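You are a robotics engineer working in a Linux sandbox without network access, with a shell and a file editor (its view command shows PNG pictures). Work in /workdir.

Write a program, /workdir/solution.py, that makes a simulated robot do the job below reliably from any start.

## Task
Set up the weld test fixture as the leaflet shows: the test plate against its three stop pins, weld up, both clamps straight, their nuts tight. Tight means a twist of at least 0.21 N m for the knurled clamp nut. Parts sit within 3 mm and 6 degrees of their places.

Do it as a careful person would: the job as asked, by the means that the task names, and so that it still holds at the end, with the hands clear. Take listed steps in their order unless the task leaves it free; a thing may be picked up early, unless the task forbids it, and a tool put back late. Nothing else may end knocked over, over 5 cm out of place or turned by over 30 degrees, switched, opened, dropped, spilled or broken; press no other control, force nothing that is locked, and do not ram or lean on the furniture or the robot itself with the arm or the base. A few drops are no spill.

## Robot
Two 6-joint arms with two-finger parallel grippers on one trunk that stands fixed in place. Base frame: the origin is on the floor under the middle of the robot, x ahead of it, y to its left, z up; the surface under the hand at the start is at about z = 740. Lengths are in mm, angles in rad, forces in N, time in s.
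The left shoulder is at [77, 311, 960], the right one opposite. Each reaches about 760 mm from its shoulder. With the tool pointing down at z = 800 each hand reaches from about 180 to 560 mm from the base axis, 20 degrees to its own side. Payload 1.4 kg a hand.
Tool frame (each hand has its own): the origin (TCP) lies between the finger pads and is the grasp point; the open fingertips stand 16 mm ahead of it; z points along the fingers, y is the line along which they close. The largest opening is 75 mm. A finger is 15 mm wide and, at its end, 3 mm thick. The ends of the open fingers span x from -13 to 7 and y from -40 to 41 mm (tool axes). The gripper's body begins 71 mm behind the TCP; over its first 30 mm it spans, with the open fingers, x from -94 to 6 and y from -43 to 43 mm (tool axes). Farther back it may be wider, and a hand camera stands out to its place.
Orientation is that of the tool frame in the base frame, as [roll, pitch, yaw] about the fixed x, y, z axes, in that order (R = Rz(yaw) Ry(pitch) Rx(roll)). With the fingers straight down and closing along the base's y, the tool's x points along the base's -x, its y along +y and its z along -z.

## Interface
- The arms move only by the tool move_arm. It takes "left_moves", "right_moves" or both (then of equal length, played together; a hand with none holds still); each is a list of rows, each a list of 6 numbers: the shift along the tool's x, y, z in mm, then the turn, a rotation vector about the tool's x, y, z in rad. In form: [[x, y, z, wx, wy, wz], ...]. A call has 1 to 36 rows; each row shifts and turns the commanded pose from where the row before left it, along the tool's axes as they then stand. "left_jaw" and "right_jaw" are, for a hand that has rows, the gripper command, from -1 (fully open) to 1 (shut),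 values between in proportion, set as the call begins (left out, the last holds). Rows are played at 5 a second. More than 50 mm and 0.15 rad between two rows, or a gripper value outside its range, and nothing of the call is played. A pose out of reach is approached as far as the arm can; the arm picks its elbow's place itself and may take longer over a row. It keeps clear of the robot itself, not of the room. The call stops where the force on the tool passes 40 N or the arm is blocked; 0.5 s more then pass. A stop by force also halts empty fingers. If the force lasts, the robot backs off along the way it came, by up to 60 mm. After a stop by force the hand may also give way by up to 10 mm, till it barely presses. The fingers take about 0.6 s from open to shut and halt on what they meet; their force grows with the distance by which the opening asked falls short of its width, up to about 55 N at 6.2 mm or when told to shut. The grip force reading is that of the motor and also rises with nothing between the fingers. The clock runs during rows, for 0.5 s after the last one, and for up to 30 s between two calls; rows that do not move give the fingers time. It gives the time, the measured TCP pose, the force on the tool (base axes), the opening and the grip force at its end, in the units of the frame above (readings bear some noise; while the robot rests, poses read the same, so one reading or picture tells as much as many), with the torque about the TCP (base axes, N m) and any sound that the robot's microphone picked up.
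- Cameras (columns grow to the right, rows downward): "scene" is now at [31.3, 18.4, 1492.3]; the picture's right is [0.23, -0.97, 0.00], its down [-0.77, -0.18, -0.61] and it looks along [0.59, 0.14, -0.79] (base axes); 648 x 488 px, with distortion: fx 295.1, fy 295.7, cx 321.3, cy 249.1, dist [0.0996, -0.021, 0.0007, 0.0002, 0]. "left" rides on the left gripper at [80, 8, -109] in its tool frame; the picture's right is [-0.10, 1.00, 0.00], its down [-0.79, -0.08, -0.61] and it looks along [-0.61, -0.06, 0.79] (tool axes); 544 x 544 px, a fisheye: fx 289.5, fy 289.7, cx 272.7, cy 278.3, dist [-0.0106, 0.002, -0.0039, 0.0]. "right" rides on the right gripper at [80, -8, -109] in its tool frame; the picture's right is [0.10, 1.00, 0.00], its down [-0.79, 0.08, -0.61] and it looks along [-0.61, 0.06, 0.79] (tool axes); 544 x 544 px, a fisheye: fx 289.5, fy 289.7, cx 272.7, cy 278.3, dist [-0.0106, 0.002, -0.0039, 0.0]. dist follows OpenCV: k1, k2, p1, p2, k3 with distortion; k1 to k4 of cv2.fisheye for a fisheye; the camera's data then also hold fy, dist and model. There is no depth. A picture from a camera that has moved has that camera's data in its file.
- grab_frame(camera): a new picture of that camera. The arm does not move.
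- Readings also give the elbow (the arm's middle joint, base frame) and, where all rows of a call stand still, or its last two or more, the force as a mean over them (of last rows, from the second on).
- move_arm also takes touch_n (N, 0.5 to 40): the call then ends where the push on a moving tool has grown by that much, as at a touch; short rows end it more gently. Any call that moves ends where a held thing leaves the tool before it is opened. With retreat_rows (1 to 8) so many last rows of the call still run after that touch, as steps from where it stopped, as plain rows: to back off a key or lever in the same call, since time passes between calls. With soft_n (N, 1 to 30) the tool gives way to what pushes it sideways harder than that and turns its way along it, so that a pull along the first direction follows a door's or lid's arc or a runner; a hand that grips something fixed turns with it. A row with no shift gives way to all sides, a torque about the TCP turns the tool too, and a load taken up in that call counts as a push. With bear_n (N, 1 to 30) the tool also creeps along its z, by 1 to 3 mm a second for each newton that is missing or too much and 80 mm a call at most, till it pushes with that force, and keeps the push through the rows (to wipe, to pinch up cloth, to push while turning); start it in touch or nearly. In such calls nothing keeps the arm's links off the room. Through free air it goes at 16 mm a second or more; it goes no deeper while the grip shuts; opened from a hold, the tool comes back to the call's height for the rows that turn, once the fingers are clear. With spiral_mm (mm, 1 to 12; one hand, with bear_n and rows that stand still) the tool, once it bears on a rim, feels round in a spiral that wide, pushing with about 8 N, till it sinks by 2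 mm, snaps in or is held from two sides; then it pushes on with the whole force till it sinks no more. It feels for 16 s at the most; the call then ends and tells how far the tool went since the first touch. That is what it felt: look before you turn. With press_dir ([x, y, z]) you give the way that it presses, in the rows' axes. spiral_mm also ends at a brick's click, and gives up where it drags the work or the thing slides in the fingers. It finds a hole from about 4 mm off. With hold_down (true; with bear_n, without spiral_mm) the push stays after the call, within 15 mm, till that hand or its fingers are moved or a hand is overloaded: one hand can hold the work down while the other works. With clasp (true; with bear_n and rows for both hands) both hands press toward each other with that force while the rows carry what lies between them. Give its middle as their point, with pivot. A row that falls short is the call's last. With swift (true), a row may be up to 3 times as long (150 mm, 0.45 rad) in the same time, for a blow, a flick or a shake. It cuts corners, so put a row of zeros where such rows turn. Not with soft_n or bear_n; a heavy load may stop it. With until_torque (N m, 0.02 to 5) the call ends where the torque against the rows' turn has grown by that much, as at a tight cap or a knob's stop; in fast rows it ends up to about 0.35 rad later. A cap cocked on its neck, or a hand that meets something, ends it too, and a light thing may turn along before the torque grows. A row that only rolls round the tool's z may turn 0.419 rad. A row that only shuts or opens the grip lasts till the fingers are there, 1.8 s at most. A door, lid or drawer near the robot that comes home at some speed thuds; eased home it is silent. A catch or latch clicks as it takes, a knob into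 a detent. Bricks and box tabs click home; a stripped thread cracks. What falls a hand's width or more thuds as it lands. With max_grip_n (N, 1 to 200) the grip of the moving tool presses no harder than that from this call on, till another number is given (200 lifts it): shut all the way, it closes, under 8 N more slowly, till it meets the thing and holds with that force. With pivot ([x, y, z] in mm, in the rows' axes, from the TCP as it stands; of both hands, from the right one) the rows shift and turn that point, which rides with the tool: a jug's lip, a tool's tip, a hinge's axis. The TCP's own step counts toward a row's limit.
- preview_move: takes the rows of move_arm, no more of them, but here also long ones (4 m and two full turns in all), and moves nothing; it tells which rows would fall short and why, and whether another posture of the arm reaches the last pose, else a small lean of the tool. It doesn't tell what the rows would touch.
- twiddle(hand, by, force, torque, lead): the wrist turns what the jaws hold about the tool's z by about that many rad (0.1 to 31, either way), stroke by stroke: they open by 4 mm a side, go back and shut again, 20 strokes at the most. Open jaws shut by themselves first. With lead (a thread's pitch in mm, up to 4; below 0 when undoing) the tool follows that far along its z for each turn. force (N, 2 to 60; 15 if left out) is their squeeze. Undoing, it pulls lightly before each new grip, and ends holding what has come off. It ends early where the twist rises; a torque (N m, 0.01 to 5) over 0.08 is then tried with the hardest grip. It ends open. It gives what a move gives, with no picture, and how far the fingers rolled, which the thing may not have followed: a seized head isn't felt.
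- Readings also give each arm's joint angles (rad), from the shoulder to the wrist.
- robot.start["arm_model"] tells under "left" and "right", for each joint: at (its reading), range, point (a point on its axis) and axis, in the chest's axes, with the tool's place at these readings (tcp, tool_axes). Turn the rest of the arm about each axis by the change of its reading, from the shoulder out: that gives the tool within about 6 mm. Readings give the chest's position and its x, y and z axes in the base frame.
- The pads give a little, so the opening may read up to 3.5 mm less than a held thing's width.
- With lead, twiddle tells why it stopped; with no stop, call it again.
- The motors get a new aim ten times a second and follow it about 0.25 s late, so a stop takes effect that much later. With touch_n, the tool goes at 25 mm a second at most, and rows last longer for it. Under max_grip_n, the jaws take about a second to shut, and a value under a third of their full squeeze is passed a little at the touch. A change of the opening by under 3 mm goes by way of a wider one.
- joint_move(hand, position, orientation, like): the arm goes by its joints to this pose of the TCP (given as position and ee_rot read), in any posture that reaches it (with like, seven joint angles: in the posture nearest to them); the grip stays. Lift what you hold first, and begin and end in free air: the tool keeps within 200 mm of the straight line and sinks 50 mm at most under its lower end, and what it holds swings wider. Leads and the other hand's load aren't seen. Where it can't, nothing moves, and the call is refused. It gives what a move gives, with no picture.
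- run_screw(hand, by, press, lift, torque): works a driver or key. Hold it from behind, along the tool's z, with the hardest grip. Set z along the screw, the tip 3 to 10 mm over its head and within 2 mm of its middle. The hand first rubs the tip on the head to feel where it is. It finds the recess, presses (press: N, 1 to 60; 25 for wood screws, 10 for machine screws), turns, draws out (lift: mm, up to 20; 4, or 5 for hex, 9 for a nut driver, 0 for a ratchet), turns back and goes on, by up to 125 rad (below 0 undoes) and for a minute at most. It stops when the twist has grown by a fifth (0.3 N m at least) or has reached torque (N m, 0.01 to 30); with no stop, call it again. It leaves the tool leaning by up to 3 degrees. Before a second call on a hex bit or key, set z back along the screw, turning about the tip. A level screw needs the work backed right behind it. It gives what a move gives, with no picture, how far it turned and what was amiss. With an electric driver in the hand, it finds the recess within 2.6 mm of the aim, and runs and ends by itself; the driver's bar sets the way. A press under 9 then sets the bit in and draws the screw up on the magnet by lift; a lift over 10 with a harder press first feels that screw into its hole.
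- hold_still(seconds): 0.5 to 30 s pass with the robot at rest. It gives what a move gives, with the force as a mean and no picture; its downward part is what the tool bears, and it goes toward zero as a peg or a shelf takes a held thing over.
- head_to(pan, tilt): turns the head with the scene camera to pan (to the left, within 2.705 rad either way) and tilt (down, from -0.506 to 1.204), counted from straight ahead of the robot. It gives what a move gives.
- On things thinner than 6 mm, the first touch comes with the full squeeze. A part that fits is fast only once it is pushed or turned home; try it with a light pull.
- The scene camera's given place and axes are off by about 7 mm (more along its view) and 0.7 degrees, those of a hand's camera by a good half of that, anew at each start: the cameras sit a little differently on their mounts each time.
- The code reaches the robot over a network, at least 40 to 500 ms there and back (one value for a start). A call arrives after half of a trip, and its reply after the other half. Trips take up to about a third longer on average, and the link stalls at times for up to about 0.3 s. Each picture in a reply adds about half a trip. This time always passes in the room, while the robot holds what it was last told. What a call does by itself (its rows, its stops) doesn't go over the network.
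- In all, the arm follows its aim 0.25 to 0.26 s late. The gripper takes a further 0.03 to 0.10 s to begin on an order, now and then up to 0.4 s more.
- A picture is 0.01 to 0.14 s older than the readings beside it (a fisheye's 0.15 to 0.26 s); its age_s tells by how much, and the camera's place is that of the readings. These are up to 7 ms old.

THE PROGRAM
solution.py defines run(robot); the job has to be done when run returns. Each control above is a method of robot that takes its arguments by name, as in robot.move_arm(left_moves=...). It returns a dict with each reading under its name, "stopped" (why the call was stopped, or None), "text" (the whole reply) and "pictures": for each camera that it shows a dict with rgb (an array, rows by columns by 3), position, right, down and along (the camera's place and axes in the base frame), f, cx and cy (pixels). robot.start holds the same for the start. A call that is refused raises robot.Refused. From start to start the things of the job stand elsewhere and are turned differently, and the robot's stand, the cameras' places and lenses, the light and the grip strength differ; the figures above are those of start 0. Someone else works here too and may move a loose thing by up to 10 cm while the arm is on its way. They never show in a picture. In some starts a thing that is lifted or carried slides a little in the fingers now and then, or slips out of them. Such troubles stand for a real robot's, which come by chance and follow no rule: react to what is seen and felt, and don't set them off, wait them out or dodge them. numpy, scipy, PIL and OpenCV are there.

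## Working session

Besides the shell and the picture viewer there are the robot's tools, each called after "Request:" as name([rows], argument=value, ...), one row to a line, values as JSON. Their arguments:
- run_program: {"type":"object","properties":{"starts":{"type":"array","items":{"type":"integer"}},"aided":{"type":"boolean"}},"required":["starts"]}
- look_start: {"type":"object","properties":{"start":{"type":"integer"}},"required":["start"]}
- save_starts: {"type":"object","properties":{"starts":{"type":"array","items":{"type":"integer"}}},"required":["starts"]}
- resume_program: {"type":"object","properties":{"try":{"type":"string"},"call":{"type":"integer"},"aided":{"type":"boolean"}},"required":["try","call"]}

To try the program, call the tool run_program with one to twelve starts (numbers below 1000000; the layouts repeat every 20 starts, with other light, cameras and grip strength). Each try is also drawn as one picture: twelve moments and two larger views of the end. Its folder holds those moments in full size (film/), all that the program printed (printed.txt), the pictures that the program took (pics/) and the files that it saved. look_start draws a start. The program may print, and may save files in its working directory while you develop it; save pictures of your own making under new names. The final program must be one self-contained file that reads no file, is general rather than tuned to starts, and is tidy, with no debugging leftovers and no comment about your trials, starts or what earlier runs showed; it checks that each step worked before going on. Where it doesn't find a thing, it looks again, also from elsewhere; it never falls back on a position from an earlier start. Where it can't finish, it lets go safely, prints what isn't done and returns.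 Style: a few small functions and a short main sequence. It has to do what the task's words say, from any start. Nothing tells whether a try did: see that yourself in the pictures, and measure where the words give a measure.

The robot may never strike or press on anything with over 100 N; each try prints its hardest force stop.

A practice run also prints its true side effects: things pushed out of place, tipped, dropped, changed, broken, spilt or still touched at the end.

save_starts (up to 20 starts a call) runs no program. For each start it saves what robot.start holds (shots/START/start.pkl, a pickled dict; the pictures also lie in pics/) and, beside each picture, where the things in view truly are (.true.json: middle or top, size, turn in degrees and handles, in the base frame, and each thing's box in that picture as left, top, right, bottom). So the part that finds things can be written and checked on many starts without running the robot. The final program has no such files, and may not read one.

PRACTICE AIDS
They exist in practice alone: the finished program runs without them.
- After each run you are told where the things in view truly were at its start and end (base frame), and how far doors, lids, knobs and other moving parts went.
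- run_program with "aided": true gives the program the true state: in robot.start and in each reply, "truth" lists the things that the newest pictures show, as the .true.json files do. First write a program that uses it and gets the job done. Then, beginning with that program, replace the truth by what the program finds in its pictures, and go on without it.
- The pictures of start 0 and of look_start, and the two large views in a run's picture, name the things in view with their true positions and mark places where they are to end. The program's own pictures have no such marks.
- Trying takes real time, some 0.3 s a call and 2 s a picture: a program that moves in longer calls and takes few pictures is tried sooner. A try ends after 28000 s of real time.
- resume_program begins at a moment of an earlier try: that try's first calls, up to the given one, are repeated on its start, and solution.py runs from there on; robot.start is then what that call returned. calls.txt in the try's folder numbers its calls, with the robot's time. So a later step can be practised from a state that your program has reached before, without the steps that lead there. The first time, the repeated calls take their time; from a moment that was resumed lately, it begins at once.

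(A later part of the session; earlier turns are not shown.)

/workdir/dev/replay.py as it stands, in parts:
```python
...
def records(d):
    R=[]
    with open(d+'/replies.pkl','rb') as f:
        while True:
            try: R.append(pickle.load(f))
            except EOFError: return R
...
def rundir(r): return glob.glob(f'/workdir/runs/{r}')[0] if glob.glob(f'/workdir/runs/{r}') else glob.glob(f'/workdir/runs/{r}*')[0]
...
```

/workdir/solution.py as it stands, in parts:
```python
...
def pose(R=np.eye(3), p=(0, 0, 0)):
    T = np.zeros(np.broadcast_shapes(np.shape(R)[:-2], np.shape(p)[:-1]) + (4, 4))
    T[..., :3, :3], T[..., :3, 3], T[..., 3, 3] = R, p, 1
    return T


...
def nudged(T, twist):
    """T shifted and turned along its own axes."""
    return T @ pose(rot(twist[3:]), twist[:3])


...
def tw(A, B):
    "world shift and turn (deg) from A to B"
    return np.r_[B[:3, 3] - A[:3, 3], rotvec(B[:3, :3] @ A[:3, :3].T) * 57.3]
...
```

```bash
cd /workdir && cat src/b_models.py src/c_vision.py
```

```text
# ---------------------------------------------------------------- shapes of things

COLOURS = dict(  # of level and of upright faces
    bench=((80, 96, 83), (80, 96, 83)), base=((90, 90, 90), (49, 55, 51)), hole=((32, 32, 32), (32, 32, 32)),
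    label=((150, 147, 140), (150, 147, 140)), black=((47, 46, 45), (25, 26, 25)), slot=((12, 12, 12), (12, 12, 12)),
    steel=((100, 101, 100), (50, 58, 52)), stud=((75, 75, 75), (82, 83, 84)), wood=((155, 145, 131), (80, 82, 72)),
    bore=((70, 65, 57), (70, 65, 57)), brass=((110, 85, 38), (80, 61, 26)), blue=((56, 86, 131), (29, 44, 64)),
    rust=((99, 76, 64), (36, 31, 25)), red=((134, 50, 45), (60, 23, 19)), redbore=((45, 12, 9), (45, 12, 9)),
    weld=((78, 72, 70), (66, 60, 58)), yellow=((160, 132, 42), (104, 85, 28)), paper=((150, 150, 146), (150, 150, 146)),
    hand=((45, 45, 45), (28, 29, 28)))
PAINT = {name: 2 * i for i, name in enumerate(COLOURS)}
PALETTE = np.array(list(COLOURS.values()), float).reshape(-1, 3)


def circle(radius, x=0., y=0., sides=20):
    angles = np.arange(sides) * 2 * np.pi / sides
    return np.c_[np.cos(angles), np.sin(angles)] * radius / np.sqrt(np.cos(np.pi / sides)) + (x, y)


def rectangle(x0, x1, y0, y1):
    return np.array([(x0, y0), (x1, y0), (x1, y1), (x0, y1)], float)


def at_height(outline, z):
    return np.c_[outline, np.full(len(outline), float(z))]


def along_edges(starts, ends, spacing):
    """Points spread along line segments, with their directions and segment numbers."""
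    counts = np.maximum(np.round(norm(ends - starts) / spacing), 1).astype(int)
    which = np.repeat(np.arange(len(starts)), counts)
    share = np.concatenate([(np.arange(n) + .5) / n for n in counts])[:, None]
    return starts[which] + share * (ends - starts)[which], unit(ends - starts)[which], which


class Solid:
    """A convex solid spanned over rings of corners."""

    def __init__(self, rings, paint):
        rings, self.paint = np.array(rings, float), PAINT[paint]
        ahead, k = np.roll(rings, -1, 1), rings.shape[1]
        self.corners = rings.reshape(-1, 3)
        self.middle = (self.corners.min(0) + self.corners.max(0)) / 2
        self.radius = norm(self.corners - self.middle).max()
        low, high, low2, high2 = (a.reshape(-1, 3) for a in (rings[:-1], rings[1:], ahead[:-1], ahead[1:]))
        anchors = np.r_[(low + high + low2 + high2) / 4, rings[[0, -1], 0]]
        normals = unit(np.r_[np.cross(high2 - low, high - low2),
                             [np.cross(r[1] - r[0], r[2] - r[1]) for r in rings[[0, -1]]]])
        self.normals = normals * np.sign(np.sum(normals * (anchors - self.corners.mean(0)), 1))[:, None]
        self.offsets = np.sum(self.normals * anchors, 1)
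        sides, n = np.arange(len(low)), len(low)
        faces = np.r_[np.c_[np.r_[[n] * k, sides], np.r_[sides, [n + 1] * k]], np.c_[sides, sides // k * k + (sides - 1) % k]]
        self.points, self.directions, edge = along_edges(np.r_[self.corners, low], np.r_[ahead.reshape(-1, 3), high],
                                                         np.clip(self.radius / 12, 2., 6.))
        self.faces = faces[edge]
        self.sharp = (self.faces.max(1) >= n) | (k < 10)

    def edges(self, eye):
        """Points and directions of the outline and of the creases seen from the eye."""
        facing = (self.normals @ eye > self.offsets)[self.faces].sum(1)
        seen = (facing == 1) | ((facing == 2) & self.sharp)
        return self.points[seen], self.directions[seen]

    def hit(self, eye, rays, up, grow):
        """Distance at which each ray enters the solid, and the paint there."""
        depth, paint, to_middle = np.full(len(rays), np.inf), np.full(len(rays), self.paint), self.middle - eye
        near = to_middle @ to_middle - (rays @ to_middle) ** 2 < (self.radius + 2 * grow) ** 2
        slope = rays[near] @ self.normals.T + 1e-12
        reach = (self.offsets + grow - self.normals @ eye) / slope
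        entries = np.where(slope < 0, reach, -np.inf)
        enter, leave = entries.max(1), np.where(slope > 0, reach, np.inf).min(1)
        depth[near] = np.where((enter < leave) & (enter > 0), enter, np.inf)
        paint[near] += self.normals[entries.argmax(1)] @ up < .8
        return depth, paint

    def distance(self, points):
        return (points @ self.normals.T - self.offsets).max(-1)


def prism(outline, z0, z1, paint):
    return Solid([at_height(outline, z0), at_height(outline, z1)], paint)


def lathe(profile, paint, y=0., sides=20):
    return Solid([at_height(circle(radius, 0, y, sides), z) for radius, z in profile], paint)


def peg(radius, height, paint):
    return [lathe([(radius, 0), (radius, height - .7), (radius - .7, height)], paint),
            lathe([(3.8, -SHANK), (4.6, .8 - SHANK), (4.6, 0)], paint, sides=12)], []


def patch(outline, z, paint):
    """A hole or label, drawn as a film on a level face."""
    film = prism(outline, z - .02, z + .02, paint)
    film.sharp[:] = False
    return film


class Body:
    """A thing made of solids and patches, with its pose T in the base frame."""

    def __init__(self, kind, solids, patches=(), T=None):
        self.kind, self.solids, self.patches, self.T = kind, list(solids), list(patches), T
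        self.holder = None  # the rack or stand that it sits in
        self.last_rest = None  # where it was picked up

    @property
    def middle(self):
        return apply(self.T, self.solids[0].middle)

    def outline(self):
        return np.vstack([s.points[::len(s.points) // 25 + 1] for s in self.solids])

    def edges(self, eye):
        local = apply(inv(self.T), eye)
        points, directions = zip(*(s.edges(local) for s in self.solids + self.patches))
        return apply(self.T, np.vstack(points)), np.vstack(directions) @ self.T[:3, :3].T


def gap(points, things):
    return min(solid.distance(apply(inv(body.T), points)).min() for body in things for solid in body.solids)


BENCH_Z = 740.
BLOCK = 22.  # height of the fixture's base and of both racks; their frames lie in their top faces
SHANK = 12.
PEGS = ("button", "pin", "post")
ROUND = (*PEGS, "washer", "nut")
WIDTH = dict(button=18., pin=14., post=18., plate=50., clamp=22., washer=22.3, nut=32., shield=3.)
HOLES = dict(button=[(-9, -40), (12, 0), (-9, 40)], pin=[(32.3, -26), (32.3, 26), (-19, 62.3)],
             post=[(0, -106), (0, 106)])
STUD_Y, STUD_TOP = 78., 66.
THREAD_TOP, PITCH = 54.6, 1.5  # where a nut's underside is when its thread takes
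SLOT_X, RAIL_TOP = 70.6, 13.
RACK_HOLES = [(x, y) for y in (-25, 25) for x in (-63, -21, 21, 63)]


def bore(z, paint, radius=5.1, x=0., y=0.):
    return patch(circle(radius, x, y, 12), z, paint)


SHAPES = dict(
    fixture=([prism(rectangle(-70, 90, -130, 130), -21.6, 0, "base"),
              prism(rectangle(61.45, 79.6, -83.7, 83.7), 0, RAIL_TOP, "black"),
              *(lathe([(4.95, 0), (4.95, STUD_TOP - 1), (4, STUD_TOP)], "stud", y, 12) for y in (-STUD_Y, STUD_Y))],
             [*(bore(0, "hole", 5.05, *hole) for holes in HOLES.values() for hole in holes),
              patch(rectangle(-62, -47.85, -55.1, 55.1), .62, "label"),
              patch(rectangle(SLOT_X - 1.9, SLOT_X + 1.9, -75.5, 75.5), RAIL_TOP, "slot")]),
    rack=([prism(rectangle(-85, 85, -47, 47), -BLOCK, 0, "wood")], [bore(0, "bore", 5.1, *h) for h in RACK_HOLES]),
    stand=([prism(rectangle(-86, 86, -22, 22), -BLOCK, 0, "wood")], []),
    plate=([prism(rectangle(-55, 55, -25, 25), 0, 12, "rust"),
            Solid([at_height(rectangle(-5.5, 5.5, -25, 25), 12), at_height(rectangle(-2, 2, -23, 23), 15)], "weld")], []),
    clamp=([prism([(-38, -11), (18, -11), (35, -5.2), (35, 5.2), (18, 11), (-38, 11)], 0, 12, "red")],
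           [bore(z, "redbore", 5.7) for z in (0, 12)]),
    washer=([prism(circle(11.15), 0, 8, "steel")], [bore(z, "hole", 5.7) for z in (0, 8)]),
    nut=([lathe([(15.4, 6), (16.2, 6.8), (16.2, 19.2), (15.4, 20)], "black"), lathe([(9.3, 0), (10, .7), (10, 6)], "black")],
         [bore(z, "slot", 5.4) for z in (0, 20)]),
    shield=([prism(rectangle(-75, 75, -1.5, 1.5), 0, 75, "yellow")], [patch(rectangle(-75, 75, -1.5, 1.5), RAIL_TOP + .3, "yellow")]),
    leaflet=([Solid([at_height(rectangle(x, x + 2, -210, 210), z) for x, z in ((0, 0), (140, 265))], "paper")], []),
    trunk=([prism(rectangle(-200, 180, -460, 460), 800, 895, "hand")], []),
    button=peg(9, 14, "black"), pin=peg(7, 23, "brass"), post=peg(9, 26, "blue"))


def make(kind, T=None):
    return Body(kind, *SHAPES[kind], T)


FINGER = [(15.4, -3.6, 0., 2.65), (-1.1, -19.1, 0., 5.7), (-30., -51.7, 2.85, 19.7), (-56., -85., 3., 34.)]
PINCH = np.array([5., 0., 14.])  # between the finger corners that lie lowest when the tool leans forward


def fingers(opening, tip_paint="hand"):
    solids = []
    for side in (1, -1):
        rings = [at_height(rectangle(x, 6.5, side * (opening / 2 + inner), side * (opening / 2 + outer)), z)
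                 for z, x, inner, outer in FINGER]
        solids += [Solid([a, b], paint) for a, b, paint in zip(rings, rings[1:], (tip_paint, tip_paint, "hand"))]
    return solids


def beam(start, end, half):
    across = unit(np.cross(end - start, (.01, .02, 1)))
    ring = rectangle(-half, half, -half, half) @ np.array([across, np.cross(unit(end - start), across)])
    return Solid([start + ring, end + ring], "hand")


# ---------------------------------------------------------------- fitting shapes to pictures

class View:
    """One picture with its lens and the camera's pose T."""

    def __init__(self, picture):
        self.rgb = picture["rgb"].astype(np.float32)
        self.focal = np.array([picture["f"], picture.get("fy", picture["f"])])
        self.centre = np.array([picture["cx"], picture["cy"]])
        self.fisheye = picture.get("model") == "fisheye"
        dist = list(picture.get("dist", [0] * 5))
        self.bend = (dist if self.fisheye else [dist[0], dist[1], dist[4]])[::-1] + [1]
        axes = np.array([picture["right"], picture["down"], picture["along"]]).T
        self.T = pose(rot(rotvec(axes)), picture["position"])
        self.hands, self.anchored = [], False

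    @property
    def eye(self):
        return self.T[:3, 3]

    def project(self, points):
        local = apply(inv(self.T), points)
        off = norm(local[..., :2]) + 1e-9
        t = np.arctan2(off, local[..., 2])
        t = np.minimum(t, 1.5) if self.fisheye else np.tan(np.minimum(t, 1.1))
        return local[..., :2] * (t * np.polyval(self.bend, t * t) / off)[..., None] * self.focal + self.centre

    def rays(self, pixels):
        bent = (np.asarray(pixels, float) - self.centre) / self.focal
        t = norm(bent)
        for _ in range(6):
            t = norm(bent) / np.polyval(self.bend, t * t)
        t = (t if self.fisheye else np.arctan(t))[..., None]
        return np.concatenate([unit(bent) * np.sin(t), np.cos(t)], -1) @ self.T[:3, :3].T

    def shows(self, pixels, border=4):
        inside = np.all((pixels > border) & (pixels < np.array(self.rgb.shape[1::-1]) - 1 - border), -1)
        return inside & (norm((pixels - self.centre) / self.focal) < (1.02 if self.fisheye else 9))

    def colours(self, pixels):
        return cv2.remap(self.rgb, pixels.astype(np.float32), None, cv2.INTER_CUBIC, borderMode=cv2.BORDER_REPLICATE)


def cast(eye, rays, bodies):
    """Depth and paint of what each ray meets first."""
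    depth, paint = np.full(len(rays), np.inf), np.full(len(rays), PAINT["bench"])
    for body in bodies:
        local_eye, local_rays = apply(inv(body.T), eye), rays @ body.T[:3, :3]
        for solid in body.solids + body.patches:
            reach, face = solid.hit(local_eye, local_rays, body.T[2, :3], 1.5 * (body.kind == "hand"))
            paint = np.where(reach < depth, face, paint)
            depth = np.minimum(depth, reach)
    return depth, paint


class Edges:
    """The visible edge points of some bodies, and how edge-like the picture is across each."""
    STEP = .5

    def __init__(self, view, bodies, scene, span):
        points, directions = map(np.vstack, zip(*(b.edges(view.eye) for b in bodies)))
        scene = list(dict.fromkeys([*bodies, *scene, *view.hands]))
        pixels, sight = view.project(points), points - view.eye
        keep = view.shows(pixels) & (cast(view.eye, unit(sight), scene)[0] > norm(sight) - 1.5)
        points, pixels = points[keep], pixels[keep]
        tangents = view.project(points + directions[keep]) - pixels
        normals = unit(tangents)[:, ::-1] * (1, -1)
        before, after = (cast(view.eye, view.rays(pixels + s * normals), scene)[1] for s in (-1.2, 1.2))
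        keep = (before != after) & (np.maximum(before, after) < PAINT["hand"])
        self.view, self.points, self.pixels, self.normals = view, points[keep], pixels[keep], normals[keep]
        self.before, self.after = before[keep], after[keep]
        self.weights = np.minimum(norm(tangents[keep]) / 1.2, 1) * np.where(self.before // 2 == self.after // 2, .4, 1)
        self.offsets = np.arange(-span, span + .1, self.STEP)
        self.score = self.strength = np.zeros((0, len(self.offsets)))
        if keep.any():
            self.rate()

    def rate(self):
        """Scores each offset by its contrast and by how well the colours on both sides fit."""
        offsets = np.arange(self.offsets[0] - 2, self.offsets[-1] + 2.1, self.STEP)
        line = self.pixels[:, None] + offsets[:, None] * self.normals[:, None]
        sideways = (self.normals[:, ::-1] * (1, -1))[:, None]
        profile = np.mean([self.view.colours(line + s * sideways) for s in (-1.5, -.5, .5, 1.5)], 0).clip(0)
        self.strength = norm(gaussian_filter1d(profile, 1.3, axis=1, order=1))[:, 4:-4] / self.STEP
        logs, palette = np.log(profile + 10), np.log(PALETTE + 10)
        wanted = (palette[self.after] - palette[self.before])[:, None]
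        miss = logs[:, 8:] - logs[:, :-8] - wanted
        tint, wanted_tint = (norm(v - v.mean(-1, keepdims=True)) for v in (miss, wanted))
        light = .3 + np.abs(wanted.mean(-1)) * np.where(miss.mean(-1) * wanted.mean(-1) > 0, 1.2, .3) + .4 * wanted_tint
        fit = np.exp(-.5 * (miss.mean(-1) / light) ** 2 - .5 * (tint / (.09 + .4 * wanted_tint + .06 * np.abs(wanted.mean(-1)))) ** 2)
        contrast = self.strength / (profile[:, 4:-4].mean(-1) + 40)
        peak = self.strength >= maximum_filter1d(self.strength, 5, axis=1)
        peak[:, [0, -1]] = False
        self.score = peak * fit * contrast ** 2 / (contrast ** 2 + .05 ** 2)

    def slopes(self, T):
        """How far each edge moves across itself for a twist along the axes of T."""
        moved = (apply(nudged(T, twist * 1e-4) @ inv(T), self.points) for twist in np.eye(6))
        return np.stack([np.sum((self.view.project(m) - self.pixels) * self.normals, 1) for m in moved], 1) * 1e4


def search(score, weights, offsets, slopes, centre, spread):
    """Coarse search for the twist that lays the most edge points on edges of the picture."""
    random, rows = np.random.default_rng(0), np.arange(len(score))
    best, seeds = centre, centre[None]
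    for scale in (1.2, .6, .3, .15, .07):
        blur = max(np.sqrt(np.mean(np.sum((slopes * spread) ** 2, 1))) * scale * .3, .7) / Edges.STEP
        field = np.max([np.roll(score, k, 1) * np.exp(-.5 * (k / blur) ** 2)
                        for k in range(-int(2.5 * blur), int(2.5 * blur) + 1)], 0)
        twists = seeds[random.integers(len(seeds), size=700)] + random.normal(size=(700, 6)) * spread * scale
        twists[0] = best
        columns = np.round((twists @ slopes.T - offsets[0]) / Edges.STEP).astype(int)
        merit = (field[rows, columns.clip(0, len(offsets) - 1)] * (columns >= 0) * (columns < len(offsets))) @ weights
        seeds = twists[np.argsort(.2 * np.sum(((twists - centre) / spread) ** 2, 1) - merit)[:8]]
        best = seeds[0]
    return best


def settle(score, strength, weights, offsets, slopes, twist, centre, spread):
    """Robust least squares on the nearest edges: the twist, its information and each point's agreement."""
    rows = np.arange(len(score))
    for width in (1.5, 1., .7, .5, .5):
        expected = slopes @ twist
        column = np.argmax(score * np.exp(-.5 * ((offsets - expected[:, None]) / (1.5 * width)) ** 2), 1)
        column = column.clip(1, len(offsets) - 2)
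        a, b, c = (strength[rows, column + k] for k in (-1, 0, 1))
        found = offsets[column] + Edges.STEP * np.clip((c - a) / (2 * np.maximum(2 * b - a - c, 1e-6)), -.5, .5)
        trust = weights * score[rows, column] / (1 + ((found - expected) / width) ** 2) ** 2 / .4 ** 2
        information = slopes.T @ (slopes * trust[:, None])
        twist = np.linalg.solve(information + np.diag(spread ** -2.), slopes.T @ (trust * found) + centre / spread ** 2)
    return twist, information, (np.abs(found - slopes @ twist) < 1.) & (score[rows, column] > .2)


class Fit:
    """Moves the bodies, or with of_camera the one view and its hand, until edges and pictures agree."""

    def __init__(self, views, bodies, scene, spread, of_camera=False, frame=None):
        movers = [views[0], *views[0].hands[:1]] if of_camera else bodies
        prior = frame = movers[-1].T if frame is None else frame
        links, spread = [inv(frame) @ m.T for m in movers], np.maximum(spread, 1e-5)
        self.share, self.count, self.information = 0., 0., np.zeros((6, 6))
        reach = np.max(spread[:3]) + np.max(spread[3:]) * (150 if of_camera else 30)
        nearest = max(min(norm(v.eye - frame[:3, 3]) for v in views), 100)
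        for first, span in ((True, int(np.clip(800 * reach / nearest, 5, 45))), (False, 4), (False, 3)):
            sets = [Edges(view, bodies, scene, span) for view in views]
            score, strength, weights = (np.concatenate([getattr(e, name) for e in sets])
                                        for name in ("score", "strength", "weights"))
            if len(weights) < 6:
                break
            slopes = np.vstack([e.slopes(frame) for e in sets]) * (-1 if of_camera else 1)
            centre, offsets = twist_between(frame, prior), sets[0].offsets
            twist = search(score, weights, offsets, slopes, centre, spread) if first else np.zeros(6)
            twist, self.information, agree = settle(score, strength, weights, offsets, slopes, twist, centre, spread)
            frame = nudged(frame, twist)
            for mover, link in zip(movers, links):
                mover.T = frame @ link
            self.count, self.share = weights @ agree, weights @ agree / weights.sum()
            #D self.sets, self.agree = sets, agree
        self.change = twist_between(prior, frame)
        #D fitted(self, views, bodies, of_camera)
```

```bash
cd /workdir && ls runs | tail -30 && ls runs/021_start94 && sed -n '300,304p' runs/021_start94/calls.txt | cut -c1-600 && ls dev tmp | head -120 && cat dev/shield_only.py
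```

```text
019_start26
019_start35
019_start38
019_start39
019_start49
019_start58
020_start60
020_start61
020_start62
020_start63
020_start64
020_start65
020_start66
020_start67
020_start69
020_start76
020_start78
020_start79
021_start82
021_start87
021_start88
021_start90
021_start91
021_start92
021_start93
021_start94
021_start95
021_start97
021_start98
021_start99
calls.txt
cp0055.pkl
cp0082.pkl
cp0110.pkl
cp0138.pkl
cp0167.pkl
cp0196.pkl
cp0226.pkl
cp0298.pkl
cp0327.pkl
cp0507.pkl
cp0572.pkl
cp0610.pkl
cp0639.pkl
cp0669.pkl
cp0773.pkl
cp0872.pkl
cp0975.pkl
film
film.png
log.txt
pics
printed.txt
replies.pkl
solution.py
300 589.6 s move_arm
301 591.0 s hold_still
302 591.4 s grab_frame
303 593.5 s move_arm
304 594.9 s hold_still
dev:
arm0.py
base.py
cases.py
drop.py
ds.py
env.py
fake.py
harvest.py
head.py
mont.py
pics.py
replay.py
rp2.py
shield_only.py
sub.py

tmp:
a.png
b.png
ba.pkl
ba.py
board.py
cal.pkl
calls.py
case.log
cases
cmd.py
col.py
d1.py
d2.py
d3.py
ds
e1.py
e2.py
e3.py
e4.py
e5.py
e6.py
e7.py
exp1.py
exp2.py
exp_play.py
fake.log
fing.py
fing2.py
fp
fx.py
g.py
h1.txt
h2.txt
harvest.log
kin.py
looks.py
looks_006_start0.pkl
looks_006_start2.pkl
looks_006_start9.pkl
m1.py
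m2.py
o1
o1.txt
o2
o2.txt
op.py
p1.py
pal.py
parts.py
play.py
play2.py
play3.py
play4.py
poses.pkl
reach.py
reach2.py
refine.py
replay.log
rr.py
rs.sh
s1.py
s1_new.txt
s1_old.txt
s2.py
s3.py
t1.py
t2.py
t3.py
t4.py
t5.py
t6.py
t7.py
t8.py
tfind.py
tlost.py
track.py
ts.py
tsurvey.py
wide.py
STEPS = STEPS[-1:]
_assemble, _lodge = assemble, lodge
def assemble(cell):
    _D['variant'] = int(abs(cell.robot.start['left_position'][0]) * 10) % 3
    for part in [b for b in cell.things if b.kind in ("nut", "washer")]:
        try:
            if make_room(cell, part) or dislodge(cell, part):
                arm, hold, part.T, end, last = plan(cell, part, shifted(YAWS, free_spot(cell.without(part))), 0.)
                grip(cell, arm, part, hold, open_width(part), [WIDTH[part.kind]]); lift(arm, 18); put_aside(cell, arm)
        except Trouble as t: note("TROUBLE", t); free_hands(cell)
    _assemble(cell)
def lodge(cell, arm, goal):
    ok, v = _lodge(cell, arm, goal), _D.pop('variant', None)
    if ok and v is not None:
        note("VARIANT", v)
        T = arm.calibration.true_pose(arm.command); c = arm.held.T[:3, 3]; up = goal[2, 3] - c[2]
        arm.move(shifted(T, (4, 0, up + 12)), step=3, free=False)
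        N = shifted(turned(T, np.array([(2.2, -2.2, 0)[v] * DEG, 0, 0]), c), ((0, 0, 7)[v], (7, -3, 2)[v], up + (-2, -2, 1)[v]))
        arm.move(shifted(N, (4, 0, 12)), shifted(N, (4, 0, 1)), N, step=2, free=False)
    return ok
```

```bash
cd /workdir && cat tmp/cmd.py; ls -lt tmp | head -12; cat dev/head.py | head -120
```

```text
"""pure integration of rows vs readings; prints joint-space command minus reading"""
import sys; sys.path.insert(0,'/workdir/dev')
from replay import *
g={}; exec(open('/workdir/solution.py').read(),g); globals().update({k:v for k,v in g.items() if not k.startswith('__')})
run,side,lo,hi=sys.argv[1],sys.argv[2],int(sys.argv[3]),int(sys.argv[4]); sign=1 if side=='left' else -1
R=records(rundir(run))
rd=lambda r: pose(Rotation.from_euler('xyz',r[side+'_ee_rot']).as_matrix(),r[side+'_position'])
C=rd(R[0][2])
for i,(n,k,r) in enumerate(R):
    if side+'_moves' in k:
        for row in k[side+'_moves']: C=nudged(C,np.array(row))
        if r['stopped']: C=rd(r)
        if lo<=i<=hi: print(i,len(k[side+'_moves']),ht(rd(r)),tw(C,rd(r)),np.round(r[side+'_joint angles'],2).tolist(), [l for l in r['text'].split('\n') if ':' not in l[:22]][:2])
total 6212
-rw-r--r-- 1 agent agent     984 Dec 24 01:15 s3.py
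-rw-r--r-- 1 agent agent     617 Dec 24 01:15 h1.txt
-rw-r--r-- 1 agent agent   19748 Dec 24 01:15 replay.log
drwxr-xr-x 2 agent agent   32768 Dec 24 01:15 ds
-rw-r--r-- 1 agent agent     546 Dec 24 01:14 h2.txt
-rw-r--r-- 1 agent agent 2239463 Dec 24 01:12 a.png
-rw-r--r-- 1 agent agent     639 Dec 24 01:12 s2.py
-rw-r--r-- 1 agent agent    1075 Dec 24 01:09 d3.py
-rw-r--r-- 1 agent agent     733 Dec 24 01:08 d2.py
-rw-r--r-- 1 agent agent    1317 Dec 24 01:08 d1.py
-rw-r--r-- 1 agent agent   62120 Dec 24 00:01 fake.log
# ---- development harness
import pickle as _pickle, time as _time, os as _os, traceback as _tb
np.set_printoptions(suppress=True, precision=1, linewidth=200)
U6 = np.array([1, 1, 1, 57.3, 57.3, 57.3])
_D = dict(n=0, log=None, cell=None)
def note(*a):
    if _D['log'] is None: _D['log'] = open(_D.get('logname', 'log.txt'), 'w')
    print(_D['n'], *a, file=_D['log'], flush=True)
def tw(A, B):
    "world shift and turn (deg) from A to B"
    return np.r_[B[:3, 3] - A[:3, 3], rotvec(B[:3, :3] @ A[:3, :3].T) * 57.3]
def fitted(fit, views, bodies, of_camera): pass
def inject(robot, name, k): pass
class _Rec:
    def __init__(s, robot):
        s.r, s.start, s.Refused, s.f = robot, robot.start, robot.Refused, open('replies.pkl', 'wb')
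        s.dump('start', {}, robot.start)
    def dump(s, name, k, reply):
        if isinstance(reply, dict):
            reply = dict(reply, pictures={c: dict(p, rgb=None) for c, p in reply.get('pictures', {}).items()})
        _pickle.dump((name, k, reply), s.f); s.f.flush()
    def __getattr__(s, name):
        def call(**k):
            _D['n'] += 1
            try: reply = inject(s.r, name, k) or getattr(s.r, name)(**k)
            except s.Refused as e:
                s.dump(name, k, str(e)); note('REFUSED', name, e); raise
            s.dump(name, k, reply)
            if reply.get('stopped'): note('STOPPED', reply['stopped'])
            for l in reply.get('text', '').split('\n'):
                if 'sound' in l.lower() or 'heard' in l.lower(): note('SOUND', l)
            return reply
        return call
class _P(_pickle.Pickler):
    def persistent_id(s, o):
        if type(o).__name__ in ('_Rec', 'Replay'): return ('robot',)
        if isinstance(o, type) and globals().get(o.__name__) is o and o.__name__ != 'Rotation': return ('class', o.__name__)
        if isinstance(o, Solid): return ('solid',)
def checkpoint(cell, tag, **extra):
    note('CHECKPOINT', tag)
    if not _D.get('replay'):
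        with open('cp%04d.pkl' % _D['n'], 'wb') as f: _P(f).dump((cell, extra))
def restore(robot, data):
    import io, base64
    class U(_pickle.Unpickler):
        def persistent_load(s, k): return robot if k[0] == 'robot' else globals()[k[1]] if k[0] == 'class' else None
    cell, extra = U(io.BytesIO(base64.b64decode(data))).load()
    for b in cell.things: b.solids, b.patches = map(list, SHAPES[b.kind])
    return cell, extra
def ht(T):
    "pinch point, heading and tilt of a tool pose"
    return '%s h%.0f t%.0f' % (apply(T, PINCH).round().astype(int), np.arctan2(T[1, 2], T[0, 2]) * 57.3, np.arccos(-.99999 * T[2, 2]) * 57.3)
TEST = False
```

```bash
cd /workdir && cat tmp/d3.py; cat > tmp/d4.py <<'EOF'
import sys; sys.path.insert(0,'/workdir/dev')
from replay import *
g={}; exec(open('/workdir/solution.py').read(),g); globals().update({k:v for k,v in g.items() if not k.startswith('__')})
for run in sys.argv[1:]:
  R=records(rundir(run))
  for side in ('left','right'):
    rd=lambda r: pose(Rotation.from_euler('xyz',r[side+'_ee_rot']).as_matrix(),r[side+'_position'])
    for ds,dr in ((9,9),(1,9),(1,4),(1,3)):
        C=rd(R[0][2]); E=[]
        for i,(n,k,r) in enumerate(R):
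            if side+'_moves' in k and isinstance(r,dict):
                for row in k[side+'_moves']: C=nudged(C,np.r_[np.round(row[:3],ds),np.round(row[3:],dr)])
                if r['stopped']: C=rd(r)
                E.append(tw(C,rd(r)))
        print(run,side,ds,dr,np.sqrt(np.mean(np.square(E),0)).round(2).tolist(), np.round(np.median(E[-30:],0),1).tolist())
EOF
export OMP_NUM_THREADS=1; python3 tmp/d4.py 021_start90 021_start92
```

```text
import sys; sys.path.insert(0,'dev')
from replay import *
import re
rows=[]
for d in sorted(glob.glob('runs/02[01]_start*')):
    R=records(d)
    for l in open(d+'/log.txt'):
        m=re.match(r'(\d+)   look (\w+) (\S+) \[(.*)\]',l)
        if not m: continue
        n=int(m[1]); s=m[2]; rs=[R[i][2] for i in range(n,0,-1) if isinstance(R[i][2],dict) and s+'_position' in R[i][2]][:2]
        rows.append((rs[0][s+'_joint angles'][3],m[3]!='False',np.linalg.norm(np.array(m[4].split(),float)[:3]),np.linalg.norm(np.subtract(rs[0][s+'_position'],rs[1][s+'_position'])),d[-2:],n,s,rs[0][s+'_joint angles'],rs[0][s+'_ft_force']))
A=np.array([r[:4] for r in rows],float)
for lo,hi in zip((0,.4,.5,.55,.6,.65,.7,.8,1,1.5),(.4,.5,.55,.6,.65,.7,.8,1,1.5,3)):
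    k=(A[:,0]>=lo)&(A[:,0]<hi); a=k&(A[:,1]>0)
    if k.any(): print(lo,hi,k.sum(),'anch %.2f'%A[k,1].mean(),'corr',np.percentile(A[a,2],[50,90,100]).round(1) if a.any() else '','moving',np.percentile(A[k,3],[50,90,100]).round(1))
for r in rows:
    if r[0]<.56: print(r[4:7],r[1],round(r[2],1),round(r[3],1),r[7],r[8])
021_start90 left 9 9 [2.32, 1.95, 2.79, 0.45, 0.49, 0.52] [-2.7, 2.9, -1.8, -0.6, -0.9, 0.8]
021_start90 left 1 9 [2.01, 1.56, 2.67, 0.45, 0.49, 0.52] [-0.2, 0.3, -0.8, -0.6, -0.9, 0.8]
021_start90 left 1 4 [2.05, 1.63, 2.55, 0.47, 0.46, 0.58] [0.0, 0.4, -1.0, -0.6, -0.8, 0.9]
021_start90 left 1 3 [4.23, 3.11, 3.17, 0.66, 0.6, 1.24] [-0.1, 0.6, -0.1, 0.1, -0.9, 2.9]
021_start90 right 9 9 [1.59, 2.67, 2.68, 0.41, 0.39, 0.43] [0.5, -3.3, 4.6, 0.1, -0.0, -0.8]
021_start90 right 1 9 [1.48, 1.44, 1.78, 0.41, 0.39, 0.43] [1.2, 0.1, -0.3, 0.1, -0.0, -0.8]
021_start90 right 1 4 [1.52, 1.43, 1.72, 0.39, 0.42, 0.39] [1.4, 0.2, 0.1, 0.1, 0.3, -0.7]
021_start90 right 1 3 [5.54, 2.8, 3.64, 0.52, 0.73, 1.89] [0.4, -2.4, 2.1, -0.5, -0.3, -4.1]
021_start92 left 9 9 [3.12, 3.5, 7.19, 1.71, 1.53, 0.81] [1.9, -1.9, 2.3, 2.3, 1.6, 0.7]
021_start92 left 1 9 [2.67, 3.66, 7.47, 1.71, 1.53, 0.81] [0.3, -0.7, 3.4, 2.3, 1.6, 0.7]
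021_start92 left 1 4 [2.72, 3.67, 7.53, 1.75, 1.57, 0.81] [-0.0, -0.6, 3.3, 2.2, 1.8, 0.6]
021_start92 left 1 3 [2.48, 3.54, 8.46, 0.97, 1.38, 0.64] [-0.7, -0.8, 7.0, -0.0, -2.4, -0.6]
021_start92 right 9 9 [2.59, 1.6, 4.24, 0.3, 0.63, 0.46] [-4.3, -1.2, -7.9, 0.1, -0.3, -0.1]
021_start92 right 1 9 [2.13, 1.2, 2.12, 0.3, 0.63, 0.46] [0.2, 0.0, 0.7, 0.1, -0.3, -0.1]
021_start92 right 1 4 [2.22, 1.23, 2.17, 0.44, 0.6, 0.5] [0.2, -0.1, 0.8, 0.5, -0.1, -0.1]
021_start92 right 1 3 [2.15, 1.73, 3.63, 0.53, 1.95, 0.62] [-2.5, 2.1, 5.7, -1.0, -2.9, 0.1]
```

```bash
cd /workdir && for d in runs/01[89]_start* runs/02[01]_start*; do echo -n "${d#runs/} "; grep -E "  lean|   seen|  ends" $d/log.txt | awk '/lean/{printf "\n   lean %s", $0; n=0} /seen/{printf " %s", $0} /ends/{if(n++==0) printf " %s", $0}' | sed -E 's/ +/ /g; s/lean [0-9]+ lean \[[^]]* ([-0-9.]+) +[-0-9.]+ ?\]/L\1/' | tr '\n' '|' | cut -c1-330; echo; done
```

```text
018_start20 | L-28. 123 seen [-76. -0.2 -4.3 74. -0.5 -3.4] 129 ends [-76.1 0.6 -1.2 73.9 -0. -2. ] [-0.3 -1.1 -1.6 -0.3 -0.9 -0.2]

018_start25 | L-8. 123 seen [-75.9 -0.8 -11.4 74.1 -1.9 -10.3] 129 ends [-75.5 0. -2.3 74.5 0.1 -2.2] [-0.1 -0.5 -2.2 0.1 -2. 0. ]

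018_start26 | L-12. 122 seen [-75.2 -0.1 -6.1 74.8 0.8 -3.6] 128 ends [-75.1 0.8 -2.8 74.9 2.1 -2.3] [-1.5 -0.1 -2.6 0.2 -0.8 0.5]

018_start33 | L-20. 98 seen [-76. -0.2 -5.4 74. -0. -5.3] 104 ends [-76.6 0.6 0.8 73.3 0.1 -3.2] [-0.3 -1.7 -1.2 -1.6 -3. -0.1]

018_start35 | L-6. 123 seen [-76. -0.2 -11.8 74. 0.4 -11. ] 129 ends [-76. -1.2 -1.8 74. -0.6 -1.5] [ 0.9 -1. -1.6 0.1 -1.2 0.2]

018_start36 | L-12. 124 seen [-76.2 0.6 -6.1 73.7 0.9 -4. ] 130 ends [-76.2 0. -2.2 73.8 0.3 -1.8] [-0.1 -1.2 -2. 0.2 -2.3 0.1]

018_start37 | L-8. 97 seen [-75.5 -1.3 -15.1 74.5 -0.4 -12.8] 103 ends [-75.4 1.1 -1.7 74.6 -1.5 -2.1] [ 0.2 -0.4 -1.9 -0.1 3.2 -1. ]

018_start39 | L-22. 123 seen [-74.1 0.5 -6. 75.7 5.2 -0. ] 129 ends [-75.9 0.1 -2.2 74.1 -0.1 -1.1] [ 0. -0.9 -1.6 0.4 -0.4 -0.1]

018_start41 | L-18. 128 seen [-76.8 -0.5 -5.8 73.2 -1.2 -5.3] 134 ends [-75.9 0.1 -2.7 74.1 0.2 -1.3] [-0.1 -0.9 -2. 0.5 -0.2 0. ]

018_start42 | L-14. 104 seen [-75.9 -0.5 -7.3 74.1 0.2 -6.2] 110 ends [-75.6 0. -2. 74.3 -0.5 -1.4] [ 0.2 -0.6 -1.7 0.2 0. -0.2]

018_start44 | L-12. 123 seen [-76.1 0.4 -8. 73.9 1.1 -5.9] 129 ends [-75.8 0.7 -2.5 74.2 0.1 -1.3] [-0.4 -0.8 -1.9 0.4 2.1 -0.2]

018_start49 | L-22. 124 seen [-76.1 -0.5 -4. 73.9 -0.2 -3. ] 130 ends [-76.4 -0.2 -2. 73.6 -0.1 -2.1] [ 0.1 -1.4 -2. -0. -4.1 0. ]

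019_start26 | L-12. 100 seen [-74.2 -0.7 -8.9 75.8 0.3 -5.5] 108 ends [-69.6 1.3 8.9 80.4 -1.1 9.3] [-0.1 5.4 9.1 0.2 5.7 -0.9]| L-12. 141 seen [-75.4 -0.6 -8. 74.6 0.6 -7.8] 147 ends [-75.6 -1.2 -2. 74.4 -0.6 -1.8] [ 0.9 -0.6 -1.9 0.1 -3.7 0.2]

019_start35 | L-6. 98 seen [-74.9 -0.6 -15.6 75. 0.3 -12.4] 106 ends [-74.7 1.7 10.3 75.2 -1.3 7. ] [-0.2 0.3 8.6 -1.2 3.9 -1.2]| L-6. 140 seen [-70.1 -1.4 -12.1 79.5 -0.3 -0.9] 146 ends [-68.9 2.6 -2.9 80.5 2.5 10.1] [-2.6 5.8 3.6 4.9 2.4 0. ]

019_start38 | L-10. 124 seen [-75.7 -0.4 -8.9 74.3 0.1 -8. ] 132 ends [-72.8 -0.8 12.9 77.2 2.4 13.1] [-0.8 2.2 13. 0. 1.6 1.2]| L-10. 167 seen [-74.4 -0.9 -10. 75.5 -1.5 -8. ] 173 ends [-73.9 -0.1 -1.9 76.1 -0.6 -1.9] [ 0.3 1.1 -1.9 -0. 0.2 -0.2]

019_start39 | L-22.| L-22. 125 seen [-75.8 -0.7 -3. 74.2 0. -2.9] 131 ends [-75.4 -0. -1.9 74.6 0.1 -1. ] [-0. -0.4 -1.4 0.3 -0.2 0.1]

019_start49 | L-22. 101 seen [-76.2 -0.2 -1.4 73.8 0.2 -1.5] 109 ends [-76. -0.4 -1.8 74. -0.5 -2.2] [ 0.4 -1. -2. -0.1 -0.9 -0. ]

019_start58 
020_start60 | L-28. 935 seen [-75.9 -0.4 -1.4 74.1 -0.1 0.7] 941 ends [-75.4 -1. -2.6 74.6 -1.6 -1.4] [ 1.3 -0.4 -2. 0.5 -0.7 -0.2]

020_start61 | L-16. 897 seen [-74.9 0.2 -5.6 75.1 0.3 -4.1] 903 ends [-75.5 -0.4 -0.8 74.5 -1.2 -1.2] [ 0.8 -0.5 -1. -0.1 -5. -0.3]

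020_start62 
020_start63 | L-6. 843 seen [-75.5 -1.4 -10.4 74.5 -0.9 -9.4] 849 ends [-74.3 0.5 -3.4 75.7 -1.6 -4. ] [ 0.5 0.7 -3.7 -0.2 -2.1 -0.8]

020_start64 | L-12. 832 seen [-76. 0.1 -8.3 74. 0.6 -5.5] 838 ends [-74.6 -0.5 -3.8 75.3 -0.3 -0.6] [ 0.4 0.4 -2.2 1.2 -3. 0. ]

020_start65 | L-12. 1045 seen [-75.4 -0.6 -7.9 74.5 -0.2 -7.2] 1051 ends [-74.6 0.8 -0.9 75.4 -0.1 -0.2] [-0.3 0.4 -0.6 0.3 6. -0.3]

020_start66 | L-12. 887 seen [-75.7 -0.9 -5.8 74.2 0.4 -2.6] 893 ends [-75.3 -0.1 -2.8 74.7 0.3 -2.5] [-0.1 -0.3 -2.6 0.1 -1.3 0.1]

020_start67 | L-8. 948 seen [-75.7 -0.4 -11. 74.3 -0.2 -9.2] 954 ends [-75.3 -1.4 -1.3 74.7 -1.7 -1.6] [ 1.6 -0.3 -1.4 -0.1 -1.7 -0.1]

020_start69 | L-22. 937 seen [-75.6 -0.1 -6.4 74.4 -0.3 -5.8] 943 ends [-75.6 -0.4 -1.8 74.4 -1. -2.1] [ 0.7 -0.6 -1.9 -0.1 0.1 -0.2]

020_start76 | L-14. 943 seen [-75.6 0.4 -7.4 74.4 0.3 -7.9] 949 ends [-75.2 -0.4 -2.9 74.8 -0.1 -2.2] [ 0.3 -0.2 -2.5 0.3 -1.8 0.1]

020_start78 | L-12. 882 seen [-75.7 -0.5 -5.4 74.2 0. -4.5] 888 ends [-75.7 -0.2 -0.3 74.3 -0.4 -0.9] [ 0.3 -0.7 -0.6 -0.2 -3.1 -0.1]

020_start79 | L-24. 897 seen [-75.6 -0.4 -3.1 74.4 -0.2 -1.1] 903 ends [-73.6 -0.7 -4.1 76.3 -0.9 0.7] [ 0.8 1.4 -1.7 1.8 -0.7 -0.1]

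021_start82 | L-16. 867 seen [-69.3 -3.9 -0.5 80.6 -2.8 5. ]

021_start87 | L-8. 807 seen [-75.7 -0.5 -11.9 74.3 -0.1 -10.3] 813 ends [-74.7 -0.3 -1.7 75.2 -0.6 -0. ] [ 0.4 0.2 -0.9 0.6 -0.1 -0.1]

021_start88 | L-10. 866 seen [-69.2 -0.3 -7.2 80.6 0.7 -1.2] 872 ends [-67.2 3.4 -4.1 82.1 1.5 10.2] [-2.5 7.4 3.1 5.5 3.2 -0.6]

021_start90 | L-14. 1080 seen [-80.3 1.7 -1.5 69.7 6. 1.3] 1086 ends [-75.9 3.1 13.9 74. 4.7 14. ] [-3.9 -1. 14. 0. -0.3 0.6]| L-14. 1120 seen [-72.7 1.3 -6.1 77.1 6.7 -0. ] 1126 ends [-75.9 -1.2 -0.2 74.1 -1.4 -0.6] [ 1.3 -0.9 -0.4 -0.2 -5. -0.1]

021_start91 | L-14. 826 seen [-75.8 0.2 -7.4 74.2 0.4 -7.4] 832 ends [-76.1 0. -1.2 73.9 -0.3 -2.4] [ 0.1 -1.1 -1.8 -0.5 -1.1 -0.1]

021_start92 | L-16. 903 seen [-74.8 -3.9 -0.1 75.2 -1.3 2.9] 909 ends [-74.2 -0.1 -0.1 75.8 -0.1 -0.3] [ 0.1 0.8 -0.2 -0.1 -1.3 0. ]

021_start93 | L-22. 830 seen [-72.1 -0.3 -3.2 77.8 -0. 1.2] 836 ends [-70.7 -0.1 -2.1 78.7 0.3 12.1] [-0.1 4. 5. 5.4 -3.1 0. ]

021_start94 | L-16. 920 seen [-75.6 -0. -4.4 74.4 0.2 -2.8] 926 ends [-75.4 -0.4 -2.7 74.6 -0.3 -2.3] [ 0.4 -0.4 -2.5 0.2 -1.7 0. ]

021_start95 | L-8. 872 seen [-75.6 -0.9 -5.7 74.4 0.2 -4.3] 878 ends [-75.8 -0.1 -0.3 74.1 -4.9 -2.8] [ 2.5 -0.8 -1.6 -1. -4.2 -1.8]

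021_start97 | L-8. 1167 seen [-75.6 0.6 -10. 74.4 0.6 -10.1] 1173 ends [-75.4 -0.8 -0.5 74.6 -1. -0.7] [ 0.9 -0.4 -0.6 -0.2 -3.7 -0. ]

021_start98 | L-10. 889 seen [-75.4 0.1 -9.2 74.6 0.5 -8.9] 895 ends [-73.7 0.1 -2.7 76.3 -0.4 -2.1] [ 0.1 1.3 -2.4 0.2 2. -0.2]

021_start99 | L-24. 872 seen [-75.6 -0.7 -6.8 74.3 -0.6 -4.5] 878 ends [-75.2 0.1 -1.5 74.8 -0.3 -0.9] [ 0.1 -0.2 -1.2 0.3 2. -0.2]
```

```bash
cd /workdir && grep -A32 "  lean" runs/021_start82/log.txt | grep -E "lodge|seen|upr" | cut -c1-150; echo; grep -A32 "  lean" runs/021_start93/log.txt | grep -E "lodge|seen|upr" | head -22 | cut -c1-150
```

```text
842   lodge [2. 7. 5.] 4.0 -0.7 -> [3.7 4.1 0.1] [ 3.4 -0.1 -1.3] [-1.2  0.2  0.8]
846   lodge [2. 9. 3.] 4.0 -0.7 -> [6.4 7.9 0.3] [ 3.9 -0.6 -1.1] [1.3 0.  2.3]
847   lodge [0.2 8.4 1. ] 4.0 -0.7 -> [ 6.2  9.1 -0.1] [ 4.2 -0.9 -1. ] [-9.9 -1.5  0.5]
848   lodge [-1.4  7.1 -1. ] 4.0 -0.7 -> [ 6.1  8.6 -0. ] [ 4.5 -1.4 -0.7] [5.3 2.1 2.5]
849   lodge [-3.   6.2 -3. ] 4.0 -0.7 -> [ 5.7  9.2 -0.2] [ 4.8 -1.8 -0.6] [8.3 1.3 3.4]
850   lodge [-4.3  4.9 -4.8] 4.0 -0.7 -> [ 5.6  9.3 -0.7] [ 5.1 -2.1 -0.4] [6.8 1.1 3.9]
851   lodge [-6.3  4.9 -5.7] 4.0 -0.7 -> [ 5.8  9.1 -0.5] [ 5.1 -2.6 -0.3] [5.3 0.1 2.3]
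852   lodge [-8.3  4.9 -6.1] 4.0 -0.7 -> [ 5.4  8.9 -0.6] [ 5.1 -3.2 -0.5] [ 5.5 -0.4  2.3]
853   lodge [-10.3   4.9  -6.7] 4.0 -0.7 -> [ 5.   9.1 -0.5] [ 5.1 -3.6 -0.4] [ 6.  -0.1  2.3]
854   lodge [-12.3   4.9  -7.1] 4.0 -0.7 -> [ 4.   9.3 -0.6] [ 5.1 -3.8 -0.3] [5.7 0.1 2. ]
855   lodge [-14.3   4.9  -7.4] 4.0 -0.7 -> [ 3.2  9.4 -0.7] [ 5.1 -4.3 -0.2] [6.2 1.1 1.7]
856   lodge [-9.8  4.9 -9. ] 4.0 -0.7 -> [ 2.   9.1 -1.7] [ 5.1 -2.9 -0.1] [-4.6 -2.2  4.6]
857   lodge [-9.8  4.9 -9. ] 4.0 -0.7 -> [ 2.3  9.2 -1.3] [ 5.2 -2.9 -0.3] [-0.9 -2.   4.1]
858   lodge [-9.8 -5.  -9. ] 4.0 -0.7 -> [ 3.   4.8 -1.1] [ 5.9 -3.1  0.3] [3.3 2.7 2.6]
859   lodge [-9.8 -4.6 -9. ] 3 0 -> [ 3.1  3.9 -1.5] [ 4.9 -3.4  0.7] [-4.  -0.2  4.4]
860   lodge [-9.8 -4.2 -9. ] 2 -0.7 -> [ 2.3  5.4 -1.6] [ 4.3 -3.4  0.4] [ 5.  -0.3  4.9]
861   lodge [-9.8 -3.8 -9. ] 1.5 1 -> [ 3.4  3.3 -1.7] [ 3.2 -2.9  1.3] [-5.9 -0.2  4. ]
862   lodge [-9.8 -3.4 -9. ] 0.5 -0.7 -> [ 2.4  5.2 -1.5] [ 2.5 -3.   0.3] [3.8 0.5 4.4]
863   lodge [-9.8 -3.  -9. ] 0 1 -> [ 2.8  4.9 -1.6] [ 1.7 -2.7  1.7] [-6.3 -0.8  3.5]
864   lodge [-9.8 -2.6 -9. ] 0 0 -> [ 2.6  6.  -1.1] [ 1.7 -3.   1. ] [5.9 0.4 4.7]

805   lodge [2. 7. 5.] 4.0 -0.7 -> [2.4 6.8 1.3] [ 3.8  0.5 -1.1] [-5.9 -1.2  1.6]
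809   lodge [3.2 7.3 3. ] 4.0 -0.7 -> [4.2 6.5 1. ] [ 3.9  0.2 -1.1] [ 9.7  2.5 -0.5]
810   lodge [2.8 7.5 1. ] 4.0 -0.7 -> [3.1 8.9 0.1] [ 4.2  0.3 -0.7] [-6.9 -1.7 -0.3]
811   lodge [ 3.1  6.4 -1. ] 4.0 -0.7 -> [ 2.5  8.4 -1.5] [ 4.1  0.6 -0.7] [-8.9 -1.6 -0.4]
812   lodge [ 3.6  5.6 -3. ] 4.0 -0.7 -> [ 3.4  6.5 -3.6] [ 4.   0.7 -0.8] [-6.9 -1.2  1.1]
813   lodge [ 3.7  5.9 -5. ] 4.0 -0.7 -> [ 3.3  7.3 -4.3] [ 4.3  0.5 -0.7] [5.3 0.4 2.2]
814   lodge [ 1.7  5.9 -6.3] 4.0 -0.7 -> [ 2.6  8.9 -4.4] [ 4.6 -0.  -0.3] [6.3 1.6 1.3]
815   lodge [-0.3  5.9 -6.7] 4.0 -0.7 -> [ 2.6  8.8 -4.2] [ 4.8 -0.4 -0.3] [6.6 1.4 1.4]
816   lodge [-2.3  5.9 -7. ] 4.0 -0.7 -> [ 1.8  9.5 -4.1] [ 4.6 -1.  -0.4] [ 8.2 -0.4 -0.1]
817   lodge [-4.3  5.9 -7.4] 4.0 -0.7 -> [ 1.4  9.4 -4.3] [ 4.7 -1.8 -0.2] [ 8.1  1.2 -0.3]
818   lodge [-6.3  5.9 -8. ] 4.0 -0.7 -> [ 1.5  8.8 -3.8] [ 4.7 -2.4 -0.4] [ 8.4  2.2 -1.4]
819   lodge [-1.1  5.9 -9. ] 4.0 -0.7 -> [ 1.5  8.9 -4.9] [ 4.6 -0.8 -0.3] [-9.3 -2.   1.9]
820   lodge [-1.1  5.9 -9. ] 4.0 -0.7 -> [ 1.7  8.8 -4.9] [ 4.6 -0.8 -0.3] [-9.6 -2.3  2.5]
821   lodge [-1.1 -5.  -9. ] 4.0 -0.7 -> [ 3.1  3.2 -4.3] [ 5.5 -1.5  0.5] [5.2 2.8 0. ]
822   lodge [-1.1 -4.6 -9. ] 3 0 -> [ 3.6 -0.8 -4.2] [ 4.1 -1.3  0.6] [7.5 1.4 0.6]
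823   lodge [-1.1 -4.2 -9. ] 2 -0.7 -> [ 2.1  2.4 -3.8] [ 3.  -1.1  0.3] [10.7  2.   0.1]
824   lodge [-1.1 -3.8 -9. ] 1.5 1 -> [ 3.5 -0.2 -4.3] [ 2.3 -1.   1. ] [-7.3  0.1  0.8]
825   lodge [-1.1 -3.4 -9. ] 0.5 -0.7 -> [ 2.3  2.6 -3.5] [ 1.4 -1.1  0.2] [12.5  1.7 -1.3]
826   lodge [-1.1 -3.  -9. ] 0 1 -> [ 2.7  1.4 -3.9] [ 1.1 -0.8  1. ] [-7.6 -1.3  1.4]
827   lodge [-1.1 -2.6 -9. ] 0 0 -> [ 2.5  2.6 -3.5] [ 1.2 -1.1  1. ] [11.6  1.9 -0.3]
```

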